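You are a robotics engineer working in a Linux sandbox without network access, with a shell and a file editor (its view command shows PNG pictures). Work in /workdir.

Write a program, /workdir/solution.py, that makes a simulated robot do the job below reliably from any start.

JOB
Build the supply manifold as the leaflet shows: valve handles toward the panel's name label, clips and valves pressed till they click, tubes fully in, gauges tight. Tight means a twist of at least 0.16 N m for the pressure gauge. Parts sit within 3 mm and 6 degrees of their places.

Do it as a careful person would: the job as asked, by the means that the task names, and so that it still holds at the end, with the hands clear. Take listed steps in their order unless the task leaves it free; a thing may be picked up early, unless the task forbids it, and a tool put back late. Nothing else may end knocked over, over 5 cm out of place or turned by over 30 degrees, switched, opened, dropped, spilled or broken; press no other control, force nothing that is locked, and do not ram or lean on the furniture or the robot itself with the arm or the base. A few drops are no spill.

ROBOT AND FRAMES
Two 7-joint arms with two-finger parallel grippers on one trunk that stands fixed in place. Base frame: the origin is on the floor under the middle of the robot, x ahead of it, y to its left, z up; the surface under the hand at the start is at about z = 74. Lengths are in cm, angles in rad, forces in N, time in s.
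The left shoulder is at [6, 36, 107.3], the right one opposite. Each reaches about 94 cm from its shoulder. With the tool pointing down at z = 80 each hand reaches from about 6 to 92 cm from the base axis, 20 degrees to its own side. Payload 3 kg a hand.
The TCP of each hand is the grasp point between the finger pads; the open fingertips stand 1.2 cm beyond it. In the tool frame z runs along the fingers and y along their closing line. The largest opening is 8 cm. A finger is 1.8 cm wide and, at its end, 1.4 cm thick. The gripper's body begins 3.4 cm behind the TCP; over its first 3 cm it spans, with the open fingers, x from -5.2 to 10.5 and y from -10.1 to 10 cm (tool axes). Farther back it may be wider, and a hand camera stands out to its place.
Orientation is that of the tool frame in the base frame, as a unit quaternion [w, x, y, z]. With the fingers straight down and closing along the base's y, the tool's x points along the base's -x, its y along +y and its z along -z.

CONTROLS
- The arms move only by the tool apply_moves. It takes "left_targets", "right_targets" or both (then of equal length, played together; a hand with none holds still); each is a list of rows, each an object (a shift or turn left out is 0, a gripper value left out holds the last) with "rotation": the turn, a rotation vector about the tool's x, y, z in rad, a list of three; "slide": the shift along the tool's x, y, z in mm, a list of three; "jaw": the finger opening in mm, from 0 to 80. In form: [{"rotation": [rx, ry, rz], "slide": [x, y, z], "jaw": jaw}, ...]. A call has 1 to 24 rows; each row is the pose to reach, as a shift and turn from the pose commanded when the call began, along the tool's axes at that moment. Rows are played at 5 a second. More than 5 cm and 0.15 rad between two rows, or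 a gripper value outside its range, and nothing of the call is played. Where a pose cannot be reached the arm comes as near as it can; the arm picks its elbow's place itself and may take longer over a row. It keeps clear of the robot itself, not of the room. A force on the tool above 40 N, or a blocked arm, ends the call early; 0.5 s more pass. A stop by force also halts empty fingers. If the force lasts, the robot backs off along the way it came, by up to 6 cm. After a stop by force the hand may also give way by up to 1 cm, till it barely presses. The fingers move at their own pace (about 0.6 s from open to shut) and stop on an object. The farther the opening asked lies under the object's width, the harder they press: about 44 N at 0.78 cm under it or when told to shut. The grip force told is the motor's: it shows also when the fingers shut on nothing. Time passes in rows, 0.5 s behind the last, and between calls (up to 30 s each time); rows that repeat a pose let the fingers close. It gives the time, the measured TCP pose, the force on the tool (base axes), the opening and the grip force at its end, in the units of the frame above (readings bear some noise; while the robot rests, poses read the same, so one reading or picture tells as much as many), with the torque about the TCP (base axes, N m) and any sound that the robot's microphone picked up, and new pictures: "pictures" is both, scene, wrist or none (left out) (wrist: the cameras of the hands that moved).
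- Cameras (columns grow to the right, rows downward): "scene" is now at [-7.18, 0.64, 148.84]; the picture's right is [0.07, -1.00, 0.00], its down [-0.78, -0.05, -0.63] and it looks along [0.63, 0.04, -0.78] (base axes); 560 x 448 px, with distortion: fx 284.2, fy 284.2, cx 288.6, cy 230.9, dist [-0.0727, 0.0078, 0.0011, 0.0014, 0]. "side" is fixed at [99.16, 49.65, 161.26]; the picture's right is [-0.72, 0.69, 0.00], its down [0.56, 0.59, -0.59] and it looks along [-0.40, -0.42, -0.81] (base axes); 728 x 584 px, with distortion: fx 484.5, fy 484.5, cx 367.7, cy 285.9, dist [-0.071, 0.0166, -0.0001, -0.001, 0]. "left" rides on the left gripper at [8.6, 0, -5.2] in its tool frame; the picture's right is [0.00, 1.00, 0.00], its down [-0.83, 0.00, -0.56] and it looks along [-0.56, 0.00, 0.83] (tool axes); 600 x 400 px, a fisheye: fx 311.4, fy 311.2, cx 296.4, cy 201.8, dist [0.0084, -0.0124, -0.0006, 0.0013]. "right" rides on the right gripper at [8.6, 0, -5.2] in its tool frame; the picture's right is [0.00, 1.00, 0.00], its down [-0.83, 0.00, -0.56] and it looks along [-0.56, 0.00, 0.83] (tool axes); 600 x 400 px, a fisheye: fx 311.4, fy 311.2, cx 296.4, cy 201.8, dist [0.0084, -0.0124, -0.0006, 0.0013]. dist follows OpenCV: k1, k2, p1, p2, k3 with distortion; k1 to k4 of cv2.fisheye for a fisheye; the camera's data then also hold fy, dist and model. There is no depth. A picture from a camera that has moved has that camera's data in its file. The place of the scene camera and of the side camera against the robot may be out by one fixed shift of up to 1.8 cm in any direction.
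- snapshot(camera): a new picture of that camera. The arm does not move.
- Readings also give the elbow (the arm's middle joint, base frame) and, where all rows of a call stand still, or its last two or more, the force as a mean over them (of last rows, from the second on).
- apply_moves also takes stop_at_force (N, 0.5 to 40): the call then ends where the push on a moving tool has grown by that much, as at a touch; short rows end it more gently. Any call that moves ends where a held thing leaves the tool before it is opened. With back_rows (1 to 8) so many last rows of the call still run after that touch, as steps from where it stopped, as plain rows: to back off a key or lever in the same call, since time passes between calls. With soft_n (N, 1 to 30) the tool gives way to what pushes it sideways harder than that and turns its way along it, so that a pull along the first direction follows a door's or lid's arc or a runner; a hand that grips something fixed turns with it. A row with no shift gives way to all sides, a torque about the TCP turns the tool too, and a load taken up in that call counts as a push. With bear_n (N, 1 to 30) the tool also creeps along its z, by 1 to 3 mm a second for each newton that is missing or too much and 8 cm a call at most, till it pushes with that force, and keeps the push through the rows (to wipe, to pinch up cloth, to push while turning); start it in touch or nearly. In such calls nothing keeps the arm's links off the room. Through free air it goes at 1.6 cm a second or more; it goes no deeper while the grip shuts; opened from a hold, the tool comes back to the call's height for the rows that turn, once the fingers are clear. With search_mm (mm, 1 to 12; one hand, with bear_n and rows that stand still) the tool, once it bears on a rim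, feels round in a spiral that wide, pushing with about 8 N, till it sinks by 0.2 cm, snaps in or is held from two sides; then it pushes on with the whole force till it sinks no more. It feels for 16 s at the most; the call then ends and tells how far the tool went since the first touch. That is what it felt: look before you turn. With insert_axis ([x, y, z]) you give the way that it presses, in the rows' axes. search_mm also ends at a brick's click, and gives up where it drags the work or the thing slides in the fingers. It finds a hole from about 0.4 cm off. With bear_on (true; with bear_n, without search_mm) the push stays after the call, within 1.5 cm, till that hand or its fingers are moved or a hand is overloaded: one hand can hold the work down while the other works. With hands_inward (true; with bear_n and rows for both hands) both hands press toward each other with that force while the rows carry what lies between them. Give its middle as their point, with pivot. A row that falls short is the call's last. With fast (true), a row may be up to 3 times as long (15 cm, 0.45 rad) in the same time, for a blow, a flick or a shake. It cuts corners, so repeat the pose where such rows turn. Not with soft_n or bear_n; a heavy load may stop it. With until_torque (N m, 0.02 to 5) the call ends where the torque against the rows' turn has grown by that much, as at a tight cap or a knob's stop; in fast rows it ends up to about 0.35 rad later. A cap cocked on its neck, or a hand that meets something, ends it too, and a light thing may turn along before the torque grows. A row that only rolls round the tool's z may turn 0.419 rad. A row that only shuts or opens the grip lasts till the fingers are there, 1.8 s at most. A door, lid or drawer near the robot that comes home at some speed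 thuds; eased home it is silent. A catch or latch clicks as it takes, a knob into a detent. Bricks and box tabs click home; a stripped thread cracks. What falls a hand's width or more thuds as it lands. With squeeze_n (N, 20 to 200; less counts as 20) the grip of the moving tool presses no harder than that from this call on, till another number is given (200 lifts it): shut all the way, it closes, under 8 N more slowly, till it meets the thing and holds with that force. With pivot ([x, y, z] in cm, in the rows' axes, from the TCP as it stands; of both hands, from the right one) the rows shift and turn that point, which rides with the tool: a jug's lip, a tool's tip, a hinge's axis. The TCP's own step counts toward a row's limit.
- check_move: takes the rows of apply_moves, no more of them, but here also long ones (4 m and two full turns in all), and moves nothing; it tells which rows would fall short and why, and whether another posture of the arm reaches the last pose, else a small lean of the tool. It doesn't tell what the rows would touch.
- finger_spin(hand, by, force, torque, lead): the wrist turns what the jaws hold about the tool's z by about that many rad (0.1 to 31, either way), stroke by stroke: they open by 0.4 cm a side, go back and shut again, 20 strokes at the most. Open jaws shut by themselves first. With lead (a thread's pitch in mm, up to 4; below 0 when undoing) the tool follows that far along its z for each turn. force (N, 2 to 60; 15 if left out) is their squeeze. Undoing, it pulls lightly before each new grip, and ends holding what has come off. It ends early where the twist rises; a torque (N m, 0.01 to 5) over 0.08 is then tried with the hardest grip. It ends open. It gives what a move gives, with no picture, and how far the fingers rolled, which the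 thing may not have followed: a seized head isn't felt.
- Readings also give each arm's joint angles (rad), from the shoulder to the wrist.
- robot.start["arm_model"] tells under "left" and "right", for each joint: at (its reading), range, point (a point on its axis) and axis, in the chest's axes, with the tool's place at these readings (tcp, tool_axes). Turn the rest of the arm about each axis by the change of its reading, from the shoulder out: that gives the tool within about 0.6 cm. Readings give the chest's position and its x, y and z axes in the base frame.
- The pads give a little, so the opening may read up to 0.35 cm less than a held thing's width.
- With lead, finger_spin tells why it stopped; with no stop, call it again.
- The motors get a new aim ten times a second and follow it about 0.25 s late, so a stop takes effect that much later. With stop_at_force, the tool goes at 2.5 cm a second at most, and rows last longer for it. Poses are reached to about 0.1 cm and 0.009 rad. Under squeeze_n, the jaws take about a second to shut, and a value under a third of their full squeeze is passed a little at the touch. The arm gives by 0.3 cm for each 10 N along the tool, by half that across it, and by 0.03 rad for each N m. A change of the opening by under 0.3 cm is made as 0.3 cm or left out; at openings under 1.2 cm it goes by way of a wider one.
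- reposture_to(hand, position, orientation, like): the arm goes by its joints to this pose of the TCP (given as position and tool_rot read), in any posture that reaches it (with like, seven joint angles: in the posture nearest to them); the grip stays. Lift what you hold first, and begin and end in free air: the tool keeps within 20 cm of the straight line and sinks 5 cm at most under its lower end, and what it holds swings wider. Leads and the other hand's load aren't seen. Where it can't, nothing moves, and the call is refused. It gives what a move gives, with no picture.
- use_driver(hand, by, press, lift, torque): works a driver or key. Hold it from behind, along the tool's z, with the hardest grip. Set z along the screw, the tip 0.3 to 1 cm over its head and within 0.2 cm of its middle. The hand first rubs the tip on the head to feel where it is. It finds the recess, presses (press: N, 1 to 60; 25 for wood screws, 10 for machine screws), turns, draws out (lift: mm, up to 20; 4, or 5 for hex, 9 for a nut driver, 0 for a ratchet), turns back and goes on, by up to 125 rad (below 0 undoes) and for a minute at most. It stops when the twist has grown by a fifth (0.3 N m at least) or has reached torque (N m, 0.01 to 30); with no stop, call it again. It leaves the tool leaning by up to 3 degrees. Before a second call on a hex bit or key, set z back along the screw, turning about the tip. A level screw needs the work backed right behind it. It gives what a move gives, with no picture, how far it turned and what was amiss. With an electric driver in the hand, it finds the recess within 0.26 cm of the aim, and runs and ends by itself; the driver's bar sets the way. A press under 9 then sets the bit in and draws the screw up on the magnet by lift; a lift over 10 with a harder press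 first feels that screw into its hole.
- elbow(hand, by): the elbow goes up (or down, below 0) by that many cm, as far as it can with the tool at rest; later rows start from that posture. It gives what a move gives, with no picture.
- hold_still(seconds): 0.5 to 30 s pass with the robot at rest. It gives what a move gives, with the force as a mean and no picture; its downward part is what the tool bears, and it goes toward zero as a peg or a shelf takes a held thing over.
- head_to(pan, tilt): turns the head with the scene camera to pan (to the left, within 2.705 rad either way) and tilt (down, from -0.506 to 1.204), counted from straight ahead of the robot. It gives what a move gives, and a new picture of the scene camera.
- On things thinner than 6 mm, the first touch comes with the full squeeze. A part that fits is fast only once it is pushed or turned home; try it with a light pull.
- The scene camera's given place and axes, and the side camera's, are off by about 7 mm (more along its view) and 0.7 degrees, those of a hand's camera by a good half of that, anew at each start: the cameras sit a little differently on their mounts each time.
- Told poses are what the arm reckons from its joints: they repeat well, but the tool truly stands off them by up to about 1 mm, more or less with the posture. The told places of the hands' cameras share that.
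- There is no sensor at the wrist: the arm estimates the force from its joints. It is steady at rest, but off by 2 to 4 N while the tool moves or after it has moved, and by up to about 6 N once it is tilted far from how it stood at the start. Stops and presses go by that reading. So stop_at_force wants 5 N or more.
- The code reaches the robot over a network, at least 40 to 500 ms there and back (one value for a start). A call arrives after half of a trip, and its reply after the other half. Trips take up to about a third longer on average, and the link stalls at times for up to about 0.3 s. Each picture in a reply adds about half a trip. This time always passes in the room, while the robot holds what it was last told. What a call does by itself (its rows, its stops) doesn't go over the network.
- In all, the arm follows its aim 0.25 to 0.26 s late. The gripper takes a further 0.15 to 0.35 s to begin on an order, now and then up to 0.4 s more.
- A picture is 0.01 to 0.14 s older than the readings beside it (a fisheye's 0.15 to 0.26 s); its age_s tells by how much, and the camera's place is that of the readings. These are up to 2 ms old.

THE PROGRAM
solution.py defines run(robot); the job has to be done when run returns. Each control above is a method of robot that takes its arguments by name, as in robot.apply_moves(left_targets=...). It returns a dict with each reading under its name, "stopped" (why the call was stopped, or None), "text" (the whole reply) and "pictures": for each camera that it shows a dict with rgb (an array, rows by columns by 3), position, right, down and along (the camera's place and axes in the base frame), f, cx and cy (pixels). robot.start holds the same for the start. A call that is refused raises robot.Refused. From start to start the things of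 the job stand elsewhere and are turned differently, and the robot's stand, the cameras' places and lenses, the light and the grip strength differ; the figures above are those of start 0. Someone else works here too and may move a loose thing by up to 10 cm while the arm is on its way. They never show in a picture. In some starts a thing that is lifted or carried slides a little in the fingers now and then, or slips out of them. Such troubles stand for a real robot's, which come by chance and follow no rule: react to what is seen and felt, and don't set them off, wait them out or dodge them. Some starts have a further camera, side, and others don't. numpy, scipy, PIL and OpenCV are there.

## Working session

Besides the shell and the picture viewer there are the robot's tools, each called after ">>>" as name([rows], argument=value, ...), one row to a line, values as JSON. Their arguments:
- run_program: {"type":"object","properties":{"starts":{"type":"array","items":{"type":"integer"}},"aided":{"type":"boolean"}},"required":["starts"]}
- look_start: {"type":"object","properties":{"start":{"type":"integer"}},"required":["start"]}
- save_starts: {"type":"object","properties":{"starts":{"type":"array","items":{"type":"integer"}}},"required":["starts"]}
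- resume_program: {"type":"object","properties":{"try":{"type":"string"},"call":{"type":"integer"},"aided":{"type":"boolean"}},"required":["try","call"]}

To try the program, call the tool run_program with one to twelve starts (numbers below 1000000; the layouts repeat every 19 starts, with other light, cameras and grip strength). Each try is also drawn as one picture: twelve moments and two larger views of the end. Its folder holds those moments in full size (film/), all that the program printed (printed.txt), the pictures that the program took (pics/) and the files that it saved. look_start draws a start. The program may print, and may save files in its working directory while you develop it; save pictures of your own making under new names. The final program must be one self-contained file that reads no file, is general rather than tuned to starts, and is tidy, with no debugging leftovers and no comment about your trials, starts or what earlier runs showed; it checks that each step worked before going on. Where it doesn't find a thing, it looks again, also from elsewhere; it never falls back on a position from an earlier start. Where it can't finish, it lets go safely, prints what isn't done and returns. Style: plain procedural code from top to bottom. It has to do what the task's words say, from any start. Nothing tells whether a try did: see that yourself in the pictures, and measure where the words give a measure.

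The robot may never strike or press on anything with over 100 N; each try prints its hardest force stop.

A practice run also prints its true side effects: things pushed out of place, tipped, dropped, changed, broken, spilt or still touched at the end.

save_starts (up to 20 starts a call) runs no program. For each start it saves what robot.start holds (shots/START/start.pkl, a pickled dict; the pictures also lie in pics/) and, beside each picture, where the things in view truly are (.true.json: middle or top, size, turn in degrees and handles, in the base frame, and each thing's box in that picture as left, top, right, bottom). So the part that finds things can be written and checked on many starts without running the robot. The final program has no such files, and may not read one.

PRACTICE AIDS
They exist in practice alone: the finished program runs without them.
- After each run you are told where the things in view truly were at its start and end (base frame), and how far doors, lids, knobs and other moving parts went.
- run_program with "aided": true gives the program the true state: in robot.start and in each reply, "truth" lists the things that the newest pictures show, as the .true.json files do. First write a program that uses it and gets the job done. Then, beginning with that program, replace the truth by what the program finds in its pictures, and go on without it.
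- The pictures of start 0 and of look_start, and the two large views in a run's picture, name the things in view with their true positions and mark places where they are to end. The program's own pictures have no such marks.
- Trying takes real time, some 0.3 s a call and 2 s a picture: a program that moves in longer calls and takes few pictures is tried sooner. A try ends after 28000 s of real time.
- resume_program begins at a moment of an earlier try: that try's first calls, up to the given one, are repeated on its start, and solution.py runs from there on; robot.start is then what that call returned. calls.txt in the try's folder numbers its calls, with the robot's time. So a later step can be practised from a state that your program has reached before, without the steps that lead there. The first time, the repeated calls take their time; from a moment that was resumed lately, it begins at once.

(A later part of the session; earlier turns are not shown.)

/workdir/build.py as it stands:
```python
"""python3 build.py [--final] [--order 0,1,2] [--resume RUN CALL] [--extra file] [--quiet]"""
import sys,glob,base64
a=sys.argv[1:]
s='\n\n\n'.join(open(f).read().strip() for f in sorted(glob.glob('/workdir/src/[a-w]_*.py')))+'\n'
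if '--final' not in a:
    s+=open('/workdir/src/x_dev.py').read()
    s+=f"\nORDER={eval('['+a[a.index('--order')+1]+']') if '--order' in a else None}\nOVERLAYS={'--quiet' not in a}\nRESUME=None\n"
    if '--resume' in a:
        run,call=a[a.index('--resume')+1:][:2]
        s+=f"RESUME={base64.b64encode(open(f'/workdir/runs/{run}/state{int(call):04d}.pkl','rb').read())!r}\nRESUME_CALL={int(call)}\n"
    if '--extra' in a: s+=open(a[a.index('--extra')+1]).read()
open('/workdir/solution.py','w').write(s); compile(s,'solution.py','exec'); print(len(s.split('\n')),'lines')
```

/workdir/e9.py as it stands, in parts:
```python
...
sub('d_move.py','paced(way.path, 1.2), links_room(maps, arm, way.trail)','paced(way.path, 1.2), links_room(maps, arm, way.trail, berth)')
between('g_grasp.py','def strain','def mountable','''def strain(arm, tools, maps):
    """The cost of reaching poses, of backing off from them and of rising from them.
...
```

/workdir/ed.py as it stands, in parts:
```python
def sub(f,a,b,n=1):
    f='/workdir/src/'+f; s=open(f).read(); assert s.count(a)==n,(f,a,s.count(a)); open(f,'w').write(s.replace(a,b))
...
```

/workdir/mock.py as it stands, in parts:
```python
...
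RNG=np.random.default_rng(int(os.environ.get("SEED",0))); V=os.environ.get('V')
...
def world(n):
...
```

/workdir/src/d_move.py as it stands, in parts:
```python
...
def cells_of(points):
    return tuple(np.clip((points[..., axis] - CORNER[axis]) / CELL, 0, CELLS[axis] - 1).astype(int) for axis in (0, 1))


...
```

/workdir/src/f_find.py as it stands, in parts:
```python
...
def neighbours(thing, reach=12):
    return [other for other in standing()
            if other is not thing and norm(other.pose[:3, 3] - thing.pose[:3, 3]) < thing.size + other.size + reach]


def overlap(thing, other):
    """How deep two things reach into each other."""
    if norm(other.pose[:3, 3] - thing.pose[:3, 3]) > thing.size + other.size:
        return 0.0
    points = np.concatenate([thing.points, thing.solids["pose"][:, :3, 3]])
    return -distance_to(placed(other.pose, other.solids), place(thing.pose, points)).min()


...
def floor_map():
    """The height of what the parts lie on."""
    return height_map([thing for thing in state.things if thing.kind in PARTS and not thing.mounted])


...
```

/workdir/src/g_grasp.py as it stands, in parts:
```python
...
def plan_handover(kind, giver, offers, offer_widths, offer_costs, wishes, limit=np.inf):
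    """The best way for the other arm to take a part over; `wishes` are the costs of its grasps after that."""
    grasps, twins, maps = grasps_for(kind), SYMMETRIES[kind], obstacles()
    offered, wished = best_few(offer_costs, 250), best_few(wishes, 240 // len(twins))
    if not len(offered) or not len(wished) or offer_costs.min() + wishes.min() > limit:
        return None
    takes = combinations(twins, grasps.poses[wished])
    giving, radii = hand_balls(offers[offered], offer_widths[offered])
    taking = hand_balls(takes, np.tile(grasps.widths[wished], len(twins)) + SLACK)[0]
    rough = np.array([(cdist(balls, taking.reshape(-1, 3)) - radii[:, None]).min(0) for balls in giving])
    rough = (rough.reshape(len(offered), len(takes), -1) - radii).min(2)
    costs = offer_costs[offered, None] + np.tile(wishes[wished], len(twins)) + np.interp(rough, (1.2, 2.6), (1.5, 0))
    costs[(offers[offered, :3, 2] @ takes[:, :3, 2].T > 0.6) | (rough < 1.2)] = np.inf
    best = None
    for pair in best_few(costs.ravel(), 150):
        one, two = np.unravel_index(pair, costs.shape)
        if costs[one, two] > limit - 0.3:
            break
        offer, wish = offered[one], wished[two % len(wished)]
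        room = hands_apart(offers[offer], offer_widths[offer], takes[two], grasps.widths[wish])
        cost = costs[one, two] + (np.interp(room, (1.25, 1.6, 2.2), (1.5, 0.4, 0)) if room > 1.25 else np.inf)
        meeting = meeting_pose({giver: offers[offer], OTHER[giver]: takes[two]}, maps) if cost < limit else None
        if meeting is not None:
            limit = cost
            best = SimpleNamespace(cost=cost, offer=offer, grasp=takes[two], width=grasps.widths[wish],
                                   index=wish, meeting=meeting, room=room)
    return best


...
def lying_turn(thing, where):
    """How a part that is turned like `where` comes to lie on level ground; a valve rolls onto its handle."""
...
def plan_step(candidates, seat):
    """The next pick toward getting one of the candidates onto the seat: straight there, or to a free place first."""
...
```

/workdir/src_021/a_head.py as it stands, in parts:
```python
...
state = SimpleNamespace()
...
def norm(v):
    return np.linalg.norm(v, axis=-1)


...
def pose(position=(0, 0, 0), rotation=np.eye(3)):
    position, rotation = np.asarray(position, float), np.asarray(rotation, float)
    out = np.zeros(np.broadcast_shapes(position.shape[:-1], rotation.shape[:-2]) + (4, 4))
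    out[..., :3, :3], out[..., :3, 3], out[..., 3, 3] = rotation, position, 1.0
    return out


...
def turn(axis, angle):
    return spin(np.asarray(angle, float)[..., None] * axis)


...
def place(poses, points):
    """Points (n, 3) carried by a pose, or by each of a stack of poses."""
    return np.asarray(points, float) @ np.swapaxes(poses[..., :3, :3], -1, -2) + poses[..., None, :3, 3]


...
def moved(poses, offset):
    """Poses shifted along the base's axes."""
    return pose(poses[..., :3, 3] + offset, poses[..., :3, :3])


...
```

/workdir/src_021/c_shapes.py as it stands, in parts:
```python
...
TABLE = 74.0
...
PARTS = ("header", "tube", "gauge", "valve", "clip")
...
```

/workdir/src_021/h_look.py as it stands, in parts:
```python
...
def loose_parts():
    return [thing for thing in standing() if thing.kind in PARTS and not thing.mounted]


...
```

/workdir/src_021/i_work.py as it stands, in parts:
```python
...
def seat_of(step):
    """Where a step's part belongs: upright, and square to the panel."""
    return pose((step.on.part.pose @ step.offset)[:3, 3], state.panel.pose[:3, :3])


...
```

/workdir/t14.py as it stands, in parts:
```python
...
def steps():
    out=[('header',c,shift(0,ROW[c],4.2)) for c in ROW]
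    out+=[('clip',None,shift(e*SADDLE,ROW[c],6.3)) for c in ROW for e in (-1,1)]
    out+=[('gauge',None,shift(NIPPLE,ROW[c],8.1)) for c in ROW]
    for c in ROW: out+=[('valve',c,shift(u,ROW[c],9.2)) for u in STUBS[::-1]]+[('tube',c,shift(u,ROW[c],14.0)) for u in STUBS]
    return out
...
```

```bash
cd /workdir && cat ed.py rep.py t42.py && cat src/f_find.py
```

```text
def sub(f,a,b,n=1):
    f='/workdir/src/'+f; s=open(f).read(); assert s.count(a)==n,(f,a,s.count(a)); open(f,'w').write(s.replace(a,b))
def between(f,a,b,new):
    f='/workdir/src/'+f; s=open(f).read(); i=s.index(a); j=s.index(b,i) if b else len(s); open(f,'w').write(s[:i]+new+s[j:])
"""offline replay helpers for executor runs"""
from lib import *
from crop import picfiles
def records(run):
    out={}
    with open(f'/workdir/runs/{run}/views.pkl','rb') as f:
        while True:
            try: r=pickle.load(f); out[r['n']]=r
            except EOFError: return out
def things_of(light):
    out=[]
    for t in light:
        n=new_thing(t['kind'],t['colour'],t['pose']); vars(n).update(t); out.append(n)
    return out
def open_state(run,n=None):
    fs=sorted(glob.glob(f'/workdir/runs/{run}/state*.pkl')); f=[x for x in fs if n is None or int(x[-8:-4])<=n][-1:] or fs[:1]
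    d=pickle.load(open(f[0],'rb')); vars(state).update(d); state.things=things_of(d['things']); state.panel=state.things[d['panel']]; state.lost=[]
    state.ground=(cv2.imdecode(d['ground'],-1)/100+70).astype(np.float32); state.steps=leaflet_steps()
    for s,i in zip(state.steps,d['parts']): s.part=None if i is None else state.things[i]
    state.holds={a:SimpleNamespace(**dict(h,thing=state.things[h['thing']])) for a,h in d['holds'].items()}
_cache={}
def view_at(run,n,world=True):
    """the view n; with world, also the state as it was when that was taken"""
    if run not in _cache: _cache[run]=records(run),picfiles(run)
    r=_cache[run][0][n]
    if world:
        open_state(run,n); state.things=things_of(r['things']); state.panel=[t for t in state.things if t.kind=='panel'][0]; state.mount=dict(r['mount'])
        state.holds={a:SimpleNamespace(thing=state.things[i],grasp=g,width=w) for a,(i,g,w) in r['holds'].items()}
        state.reply={}
        for a,T in r['tool'].items():
            x,y,z,w=Rotation.from_matrix(T[:3,:3]).as_quat(); state.reply[a+'_position']=T[:3,3]; state.reply[a+'_tool_rot']=[w,x,y,z]
    v=new_view(r['arm'],load_pic(_cache[run][1][n]),r['hands'],[(state.things[i] if world else None,s) for i,s in r['loads']]); v.n=n
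    return read_colours(v)
def flat(v,T,w,res):
    xs,ys=np.meshgrid(np.arange(-w*res,w*res+1)/res,-np.arange(-w*res,w*res+1)/res)
    P=place(T,np.stack([xs,ys,0*xs],-1).reshape(-1,3)).reshape(xs.shape+(3,)); c,r=project(v,P)
    return cv2.remap((v.rgb*state.gain[v.camera]).clip(0,255).astype(np.uint8),c.astype(np.float32),r.astype(np.float32),cv2.INTER_CUBIC)
def save(ims,cols,name='a',gamma=1.0):
    ims=list(ims)
    while len(ims)%cols: ims.append(0*ims[0])
    im=np.vstack([np.hstack(ims[i:i+cols]) for i in range(0,len(ims),cols)])
    cv2.imwrite(f'/workdir/v/{name}.png',(255*(im[...,::-1]/255)**gamma).astype(np.uint8))
import re
def at_checkpoint(run,n):
    """the state at a checkpoint, with the arms as the log has them"""
    R=records(run); view_at(run,max(k for k in R if k<=n+1)); open_state(run,n); state.clicks=0
    for l in open(f'/workdir/runs/{run}/log.txt'):
        m=re.match(r'  #(\d+) [\d.]+ \w+ ([lr]) .* o=([\d.-]+) .* q=(\[.*?\])',l)
        if m and int(m[1])<=n:
            arm={'l':'left','r':'right'}[m[2]]; q=np.array(eval(m[4])); T=forward(arm,q[None])[0][0]; T[:3,3]=eval(re.search(r'p=(\[.*?\])',l)[1])
            x,y,z,w=Rotation.from_matrix(T[:3,:3]).as_quat()
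            state.reply.update({arm+'_opening':float(m[3]),arm+'_joint angles':q,arm+'_position':T[:3,3],arm+'_tool_rot':[w,x,y,z]})
from why import *
for k in PARTS:
    t=time.time(); g=grasps_for(k); print(k,len(g.poses),dict(zip(*[x.tolist() for x in np.unique(g.widths.round(1),return_counts=True)])),round(time.time()-t,1))
def replan(run,n,refit=None):
    at_checkpoint(run,n); state.failed=[]
    step=[s for s in state.steps if not s.part][0]
    c=[t for t in loose_parts() if (t.kind,t.colour)==(step.kind,step.colour)]
    for t in c: t.pose=resting_prior(t)[1]; print('  ',show_pose(t.pose))
    t=time.time(); p=plan_step(c,seat_of(step)); print(run,n,round(time.time()-t,1),p.cost,*([p.thing.kind,p.arm,p.width,p.mounting,(p.thing.pose@p.grasp)[:3,2]] if np.isfinite(p.cost) else []))
replan('020_start395',444); replan('021_start414',793); replan('021_start411',804)
view_at('021_start411',815); why([t for t in loose_parts() if t.kind=='valve'][0],4)
# ---------------------------------------------------------------- finding things

def find_table(view):
    """Finds the green table top in a picture from the head; there are walls at its left and behind it."""
    xs, ys = np.meshgrid(np.arange(15, 150.0), np.arange(-115, 115.0), indexing="ij")
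    spots = project(view, np.stack([xs, ys, np.full_like(xs, TABLE)], -1))
    red, green, _ = np.moveaxis(sample(cv2.blur(view.light, (3, 3)), *spots), -1, 0)
    patches = ndimage.label(ndimage.binary_opening((sample(view.shares[..., 0], *spots) > 90) & (green > 1.15 * red)))[0]
    top = (patches > 0) & (np.bincount(patches.ravel())[patches] > 400)
    if top.sum() < 3000:
        return False
    state.front, state.back = xs[top.sum(1) > 20][0, 0], xs[top].max()
    state.right, state.left = ys[0, top.sum(0) > 20][[0, -1]]
    state.middle = (state.left + state.right) / 2
    state.table = np.array([box(((state.front + state.back) / 2, state.middle, TABLE - 1),
                                (state.back - state.front, state.left - state.right, 2), "green")], SOLID)
    return True


def find_leaflet(view):
    """Finds the white leaflet, which leans back on its stand, in a picture from the head."""
    rim = np.array([(0, side, height) for side in (-21, 21) for height in np.linspace(2, 28, 8)]
                   + [(0, side, height) for side in np.linspace(-19, 19, 10) for height in (0, 30)])
    inward = np.where(np.abs(rim[:, 1:2]) > 20, -np.sign(rim[:, 1:2]) * Y, np.sign(15 - rim[:, 2:]) * Z)
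    white = cv2.GaussianBlur(view.shares[..., COLOURS.index("white")], (0, 0), 1)
    spots = shift(*np.meshgrid(np.arange(state.front + 20, state.back - 10), state.middle + np.arange(-40, 41)), TABLE)
    found = []
    for yaw in turn(Z, np.linspace(-0.5, 0.5, 21)):
        poses = spots.reshape(-1, 4, 4) @ yaw @ turn(Y, LEAN)
        inner, outer = (sample(white, *project(view, place(poses, rim + way * inward))).mean(1) for way in (1, -1.5))
        found.append(((inner - outer).max(), poses[(inner - outer).argmax()]))
    contrast, where = max(found, key=lambda entry: entry[0])
    return [new_thing("leaflet", None, where)] if contrast > 60 else []


VOXEL = 0.4
SIGHTS = [Z] + [(turn(Z, step * math.pi / 3 + lean) @ turn(Y, lean))[:3, 2] for lean in (0.4, 0.7) for step in range(6)]


def evidence(views):
    """For a grid of places over the table, how often the views show each material there."""
    corner = np.array([state.front - 3, state.right, TABLE + VOXEL / 2])
    counts = (155, int((state.left - state.right) / VOXEL), 23)
    grid = (np.float32(corner) + VOXEL * np.stack(np.indices(counts, np.float32), -1)).reshape(-1, counts[2], 3)
    shares = np.zeros((len(COLOURS), len(grid), counts[2]), np.float32)
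    for view in views:
        distance = norm(grid[:, 5] - camera_pose(view)[:3, 3])
        free = open_pixels(view)
        near = np.nonzero((distance < 58) & (sample(free, *project(view, grid[:, 5].reshape(counts[:2] + (3,)))).ravel() > 0))[0]
        shown = view.shares * free[..., None]
        for part in np.array_split(near, 8) if len(near) > 8 else ():
            weight = (30 / np.maximum(distance[part], 25)).astype(np.float32) ** 2
            shares[:, part] += np.moveaxis(sample(shown, *project(view, grid[part])), -1, 0) * weight[:, None]
    seen = shares.sum(0) / 255
    shares /= 255 * (seen + 0.1)
    return SimpleNamespace(corner=corner, shares=shares.reshape(-1, *counts), seen=seen.reshape(counts))


def flat_guesses(volume, kind):
    """Poses at which a wooden slab's rim stands out from the green table, the likeliest first."""
    half = shape_of(kind, None)["solids"]["half"][0]
    green, wood = volume.shares[:2, :, :, int(2 * half[2] / VOXEL)]
    offsets = VOXEL * np.stack(np.mgrid[-55:56, -55:56], -1)
    yaws, scores = turn(Z, np.arange(0, math.pi, 0.04)), []
    for yaw in yaws:
        beyond = (np.abs(offsets @ yaw[:2, :2]) - half[:2]).max(-1)
        kernel = -np.sign(beyond) * (np.abs(beyond) < 1.5)
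        scores.append(cv2.filter2D(wood - green, -1, kernel / np.abs(kernel).sum()))
    best, scores = np.argmax(scores, 0), np.max(scores, 0)
    peaks = np.argwhere((scores == ndimage.maximum_filter(scores, 9)) & (scores > 0.15))
    for cell in sorted(map(tuple, peaks), key=lambda cell: -scores[cell]):
        for flip in ROUND[::12]:
            yield shift(*volume.corner[:2] + VOXEL * np.array(cell), TABLE) @ yaws[best[cell]] @ flip, scores[cell]


def resting_poses(kind):
    """The ways that a thing may stand or lie on the table, on a board, across its edge or on the panel."""
    lying, levels = turn(X, math.pi / 2), (0, BOARD / 2, BOARD, PANEL)
    turns = {"header": turn(X, np.array([0, 0.5, -0.5, math.pi / 2, -math.pi / 2])),
             "clip": [np.eye(4), turn(X, 0.3), turn(Y, 0.5), turn(Y, math.pi / 2)],
             "gauge": [np.eye(4), turn(X, math.pi), lying, turn(X, 1.0)],
             "valve": [np.eye(4), *turn(Y, math.pi / 2) @ turn(Z, np.array([0.5, 0.1, -0.4, -1.0, -1.57]))],
             "tube": [np.eye(4), lying]}[kind]
    lowest = [place(turned, shape_of(kind, "red")["dense"])[:, 2].min() for turned in turns]
    return [moved(turned, (TABLE + level - low) * Z) for turned, low in zip(turns, lowest) for level in levels]


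@functools.lru_cache(None)
def signatures(kind, colour):
    """For each resting pose and each material: places round the thing, and the evidence to expect there."""
    shape, chance, found = shape_of(kind, colour), np.random.default_rng(0), []
    for rest in resting_poses(kind):
        solids, marks = placed(rest, shape["solids"]), {}
        for material in set(solids["colour"]) - {len(COLOURS) - 1}:
            points = surface(solids[solids["colour"] == material], 2 * shape["spacing"])
            points = points[(points[:, 2] > TABLE) & (points[:, 2] < TABLE + 8.5)]
            if len(points):
                points = chance.choice(points, 96) + chance.normal(0, [0.7, 0.7, 0.4], (96, 3)) * shape["spacing"] * 4
                points[:, 2] = TABLE + VOXEL * (np.clip((points[:, 2] - TABLE) // VOXEL, 0, 22) + 0.5)
                first = [cast(solids, points + 40 * sight, np.tile(-sight, (96, 1)))[1] for sight in SIGHTS]
                expected = np.mean([(index >= 0) & (solids["colour"][index] == material) for index in first], 0)
                if expected.std() > 0.08:
                    marks[material] = points, expected.astype(np.float32)
        found.append((rest, marks))
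    return found


def agreement(observed, expected):
    """Concordance of each row with the expected values: 1 when alike, 0 when unrelated."""
    mean = observed.mean(1)
    spread = (observed * observed).mean(1) - mean ** 2 + expected.var() + (mean - expected.mean()) ** 2
    return 2 * (observed @ (expected - expected.mean())) / len(expected) / spread


def guesses(volume, kind, colour, taken):
    """Poses at which the evidence looks like the thing, the likeliest first; `taken` marks places to pass over."""
    size = shape_of(kind, colour)["size"]
    stride = 1 if size < 8 else 2
    yaws = turn(Z, np.linspace(0, 2 * math.pi, math.ceil(6.3 * size), endpoint=False))
    counts = volume.seen.shape
    poses, scores = [], []
    for rest, marks in signatures(kind, colour):
        level = min(int((rest[2, 3] - TABLE) / VOXEL), 22)
        filled = volume.shares[list(marks), :, :, level].sum(0)
        cells = stride * np.argwhere(((filled > 0.45) & ~taken[:, :, level])[::stride, ::stride])
        starts = (cells @ [counts[1] * counts[2], counts[2]])[:, None]
        for yaw in yaws if len(cells) else ():
            score = 0
            for material, (points, expected) in marks.items():
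                steps = np.rint((place(yaw, points) - volume.corner * Z) / VOXEL).astype(int)
                steps = steps @ [counts[1] * counts[2], counts[2], 1]
                score = score + agreement(volume.shares[material].take(starts + steps, mode="clip"), expected) / len(marks)
            best = np.argsort(-score)[:60]
            poses.append(moved(yaw @ rest, np.pad(volume.corner[:2] + VOXEL * cells[best], ((0, 0), (0, 1)))))
            scores.append(score[best])
    if not poses:
        return
    poses, scores = np.concatenate(poses), np.concatenate(scores)
    order = np.argsort(-scores)[:(scores > 0.2).sum()]
    poses, scores, twins = poses[order], scores[order], combinations(either_way_up(kind), SYMMETRIES[kind])
    while len(poses):
        yield poses[0], scores[0]
        near = np.nonzero(norm(poses[:, :3, 3] - poses[0, :3, 3]) < max(1.6, size / 4))[0]
        alike = np.einsum("nij,sij->ns", poses[near, :3, :3], (poses[0] @ twins)[:, :3, :3]).max(1) > 2.6
        poses, scores = np.delete(poses, near[alike], 0), np.delete(scores, near[alike])


def best_views(views, thing, count):
    """The nearest views that have the thing in sight."""
    points = place(thing.pose, thing.points[::7])
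    worth = [in_sight(view, points).mean() / norm(view.told[:3, 3] - thing.pose[:3, 3]) for view in views]
    return [views[index] for index in np.argsort(worth)[::-1][:count] if worth[index] > 0]


def standing():
    """The known things that no hand carries."""
    return [thing for thing in state.things if not among(thing, [hold.thing for hold in state.holds.values()])]


def neighbours(thing, reach=12):
    return [other for other in standing()
            if other is not thing and norm(other.pose[:3, 3] - thing.pose[:3, 3]) < thing.size + other.size + reach]


def overlap(thing, other):
    """How deep two things reach into each other."""
    if norm(other.pose[:3, 3] - thing.pose[:3, 3]) > thing.size + other.size:
        return 0.0
    points = np.concatenate([thing.points, thing.solids["pose"][:, :3, 3]])
    return -distance_to(placed(other.pose, other.solids), place(thing.pose, points)).min()


def perched(thing, other):
    """Whether a part stands upright on the panel's pins, or on what is mounted."""
    return (other.mounted or other.kind == "panel") and abs(thing.pose[2, 2]) > 0.98 and thing.pose[2, 3] > TABLE + 6


def flat_prior(thing, give=3.0):
    """The prior of a panel or a board: it lies flat on the table."""
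    flat = shift(*thing.pose[:2, 3], TABLE) @ turn(Z, math.atan2(thing.pose[1, 0], thing.pose[0, 0]))
    return prior(thing, flat, flat, [give, give, 0.03, 0.001, 0.001, give / 12])


def swing_to(axis, goal):
    """The least turn that takes an axis to a direction."""
    across = np.cross(axis, goal)
    return spin(unit(across) * math.atan2(norm(across), axis @ goal))


def levelled(thing, where):
    """The turn nearest to `where` in which a part rests on level ground."""
    turned = pose(rotation=where[:3, :3])
    axis = turned[:3, 2] if thing.kind in ("valve", "tube", "gauge") else turned[:3, np.abs(turned[2, :3]).argmax()]
    if abs(axis[2]) > 0.75 or thing.kind in ("clip", "header"):
        return swing_to(axis, np.sign(axis[2]) * Z) @ turned
    return turned if thing.kind == "gauge" else swing_to(axis, unit(axis * [1, 1, 0])) @ turned


def resting_prior(thing, give=0.5):
    """The prior of a loose part: it touches the ground, and rests squarely on it where that is level."""
    floor, points, centre = floor_map(), place(thing.pose, thing.dense), thing.pose[:3, 3]
    under, body = floor[cells_of(points)], thing.dense[thing.dense[:, 1] > (-1.4 if thing.kind == "valve" else -np.inf)]
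    if under.max() > TABLE + PANEL + 0.3:
        return prior(thing, thing.pose, shift(*centre), [give, give, 0.1] + [0.05] * 3)
    leaning = any(other.kind in PARTS and overlap(thing, other) > -0.15 for other in neighbours(thing, 0))
    if leaning or under[norm(points[:, :2] - centre[:2]) < 0.5].min() < under.max() - 0.05 and not on_peg(thing):
        points = place(thing.pose, body)
        sunk = (cv2.erode(floor, disc(2))[cells_of(points)] - points[:, 2]).max()
        lifted, doubt = (moved(thing.pose, min(sunk, 0.4) * Z), 0.04) if sunk > -0.12 else (thing.pose, 0.15)
        return prior(thing, lifted, shift(*centre), [give, give, doubt] + [0.15] * 3)
    turned, ground = levelled(thing, thing.pose), TABLE + BOARD if on_peg(thing) else under.max()
    flat = moved(turned, np.append(centre[:2], ground - place(turned, body)[:, 2].min()))
    if thing.kind in ("valve", "tube", "gauge") and abs(flat[2, 2]) < 0.75:
        return prior(thing, flat, frame(flat[:3, 3], Z, flat[:3, 2]), [give, give, 0.04, 0.3, 0.02, 0.2])
    return prior(thing, flat, shift(*flat[:3, 3]), [give, give, 0.02, 0.004, 0.004, 0.2])


def on_peg(thing):
    upright = thing.kind in ("valve", "tube", "gauge") and abs(thing.pose[2, 2]) > 0.95
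    return upright and any(norm(peg - thing.pose[:2, 3]) < 0.6 for peg in state.pegs)


def floor_map():
    """The height of what the parts lie on."""
    return height_map([thing for thing in state.things if thing.kind in PARTS and not thing.mounted])


def mark_pegs():
    """Enters the boards' pegs in the ground; the parts that stand on them tell which way round a board lies."""
    tubes = [thing.pose[:2, 3] for thing in state.things if thing.kind == "tube"]
    for board in (thing for thing in state.things if thing.kind == "board" and tubes):
        ways = [place(board.pose, PEGS * [across, along, 1])[:, :2] for across in (1, -1) for along in (1, -1)]
        state.pegs += list(max(ways, key=lambda pegs: (cdist(pegs, tubes) < 0.8).sum()))
    for peg in state.pegs:
        points = surface(np.array([rod((*peg, TABLE + BOARD), 0.65, 2 * PEG)], SOLID), CELL / 2)
        np.maximum.at(state.ground, cells_of(points), points[:, 2].astype(np.float32))


def settle(views, thing, reaches):
    """Fits one thing to the views and notes how well they bear it out."""
    views = best_views(views, thing, 8)
    nudges = [view.nudge for view in views]
    flat = [flat_prior(thing)] if thing.kind in ("panel", "board") else []
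    thing.support, thing.border = support(refine(views, [thing], neighbours(thing), reaches, flat))
    for view, nudge in zip(views, nudges):
        view.nudge = nudge


def occupied(volume):
    """The voxels that known things fill."""
    taken = np.zeros(volume.seen.shape, bool)
    for thing in state.things:
        cells = np.rint((place(thing.pose, thing.dense) - volume.corner) / VOXEL).astype(int)
        taken[tuple(cells[((cells >= 0) & (cells < taken.shape)).all(1)].T)] = True
    return ndimage.binary_fill_holes(ndimage.binary_dilation(taken)) | cloth(volume)[..., None]


def cloth(volume):
    """Where the red rag lies: red that is broader than any part."""
    red = (volume.shares[COLOURS.index("red"), :, :, 1:6].mean(2) > 0.4).astype(np.uint8)
    return cv2.dilate(cv2.erode(cv2.morphologyEx(red, cv2.MORPH_CLOSE, disc(2)), disc(8)), disc(15)) > 0


def mark_cloth(volume):
    spots = volume.corner[:2] + VOXEL * np.argwhere(cloth(volume))
    covered = np.zeros(CELLS, np.uint8)
    covered[cells_of(spots)] = 1
    state.ground = np.maximum(state.ground, cv2.dilate(covered, disc(2)) * np.float32(TABLE + 5))


def find(volume, views, kind, wanted, hints=()):
    """Adds things of a kind to the known things: at most `wanted` of each colour. `hints` are poses to try first."""
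    reaches = (7, 5, 3, 3, 2) if kind in PARTS else (14, 10, 7, 4, 3)
    taken, tried = occupied(volume), []
    for colour, count in wanted.items():
        offered = guesses(volume, kind, colour, taken) if kind in PARTS else flat_guesses(volume, kind)
        for where, score in itertools.chain(((hint, 0.3) for hint in hints), itertools.islice(offered, 12 + 8 * count)):
            sure = pick_apart([thing for thing in tried if thing.support > SURE and thing.colour == colour], wanted)
            if len(sure) == count and score < 0.85 * min(other.score for other in sure):
                break
            thing = new_thing(kind, colour, where)
            settle(views, thing, reaches)
            thing.score = score
            if kind in REVERSIBLE and thing.pose[2, 2] < 0:
                thing.pose = thing.pose @ FLIP
            solid = [other for other in state.things if not perched(thing, other)]
            if thing.support > LIKELY and all(overlap(thing, other) < 0.5 for other in solid):
                tried.append(thing)
    state.things += pick_apart(tried, wanted)


SURE, LIKELY = 0.55, 0.35


def pick_apart(things, wanted):
    """The best borne out of the things that do not claim the same place."""
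    kept = []
    for thing in sorted(things, key=lambda thing: -thing.support - 0.3 * thing.score):
        if (sum(other.colour == thing.colour for other in kept) < wanted[thing.colour]
                and all(overlap(thing, other) < 0.4 for other in kept)):
            kept.append(thing)
    return kept
```

```bash
cd /workdir && cat > e10.py <<'E'
from ed import *
sub('g_grasp.py','''    costs[(offers[offered, :3, 2] @ takes[:, :3, 2].T > 0.6) | (rough < 1.2)] = np.inf
    best = None
''','''    costs[(offers[offered, :3, 2] @ takes[:, :3, 2].T > 0.6) | (rough < 1.2)] = np.inf
    best, least = None, 1.3 if len(offers) > 1 else 1.15
''')
sub('g_grasp.py','''(np.interp(room, (1.25, 1.6, 2.2), (1.5, 0.4, 0)) if room > 1.25 else np.inf)''','''(np.interp(room, (1.15, 1.3, 1.6, 2.2), (3, 1.5, 0.4, 0)) if room > least else np.inf)''')
E
python3 e10.py; cat > mc.py <<'E'
"""random dropped poses: can the part still be taken? python3 mc.py seed count"""
import sys,os; os.environ['NOTOUR']='1'
src=open('/workdir/mock.py').read().split("if __name__")[0]; exec(src)
P=builtins.print
def rest_on(t,where):
    t.pose=where; fl=floor_map(); pts=place(t.pose,t.dense); t.pose=moved(where,(fl[cells_of(pts)]-pts[:,2]).max()*Z)
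    c=t.pose[:3,3]; pts=place(t.pose,t.dense); low=pts[pts[:,2]-fl[cells_of(pts)]<0.12]
    return norm(low[:,:2].mean(0)-c[:2])<1.2 and all(overlap(t,o)<0.02 for o in neighbours(t,0) if o.kind in PARTS) and c[0]>state.front+2 and c[2]<TABLE+4
def scene(seed):
    global OUT,RNG
    OUT=[]; RNG=R=np.random.default_rng(seed); n=int(R.integers(19)); world(n); k=int(R.integers(2,20))
    for s in state.steps[:k]:
        c=[t for t in loose_parts() if (t.kind,t.colour)==(s.kind,s.colour)]; t=c[R.integers(len(c))]
        t.pose,t.home,t.mounted,s.part=seat_of(s),s.home,True,t
    s=state.steps[k]; c=[t for t in loose_parts() if (t.kind,t.colour)==(s.kind,s.colour)]; t=c[R.integers(len(c))]; o=t.pose[:3,3].copy(); t.top_known=True
    while True:
        turns={'clip':[np.eye(4),turn(X,math.pi),turn(Y,math.pi/2)],'gauge':[turn(X,math.pi),turn(X,1.0)],'tube':[turn(X,math.pi/2)],'valve':[lying_turn(t,turn(Y,math.pi/2)@turn(Z,a)) for a in (-1,-2.2)]}[t.kind]
        w=moved(turn(Z,R.uniform(0,6.28))@turns[R.integers(len(turns))],o+np.append(R.normal(0,8,2),0))
        if rest_on(t,w): break
    rolled=False
    if t.kind=='tube':
        d=np.cross(Z,t.pose[:3,2])*0.1
        for _ in range(int(R.exponential(80))):
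            b=t.pose
            if not rest_on(t,moved(b,d)) or t.pose[2,3]>b[2,3]+0.03: t.pose=b; rolled=True; break
    return n,k,s,t,rolled
if __name__=='__main__':
  for seed in (range(int(sys.argv[1]),int(sys.argv[1])+int(sys.argv[2])) if len(sys.argv)==3 else map(int,sys.argv[2:])):
    n,k,s,t,rolled=scene(seed); t0=time.time(); p=plan_step([t],seat_of(s))
    P(seed,'L',n,k,t.kind,np.round(t.pose[:3,3],1),'rolled'*rolled,f'{p.cost:.0f}',f'{time.time()-t0:.0f}s',flush=True)
E
export OMP_NUM_THREADS=1 OPENBLAS_NUM_THREADS=1; (timeout 540 python3 mc.py 0 100 > a.txt 2>&1 & timeout 540 python3 mc.py 100 100 > b.txt 2>&1; wait); cat a.txt b.txt | wc -l; for k in clip gauge valve tube; do echo $k $(cat a.txt b.txt | grep -c $k); done; cat a.txt b.txt | grep -v ' [0-9]\+ [0-9]*s$'
```

```text
200
clip 38
gauge 18
valve 64
tube 80
6 L 8 11 tube [48.   3.2 74.8] rolled inf 2s
28 L 12 17 tube [ 63.4 -16.2  75.6] rolled inf 2s
52 L 18 13 tube [69.5 16.8 74.8] rolled inf 1s
108 L 0 17 tube [ 74.  -16.3  74.8] rolled inf 1s
109 L 10 11 tube [54.6 16.6 74.8]  inf 2s
```

```bash
cd /workdir && python3 build.py --quiet && rm -rf src_022 && cp -r src src_022
```

```text
2514 lines
```

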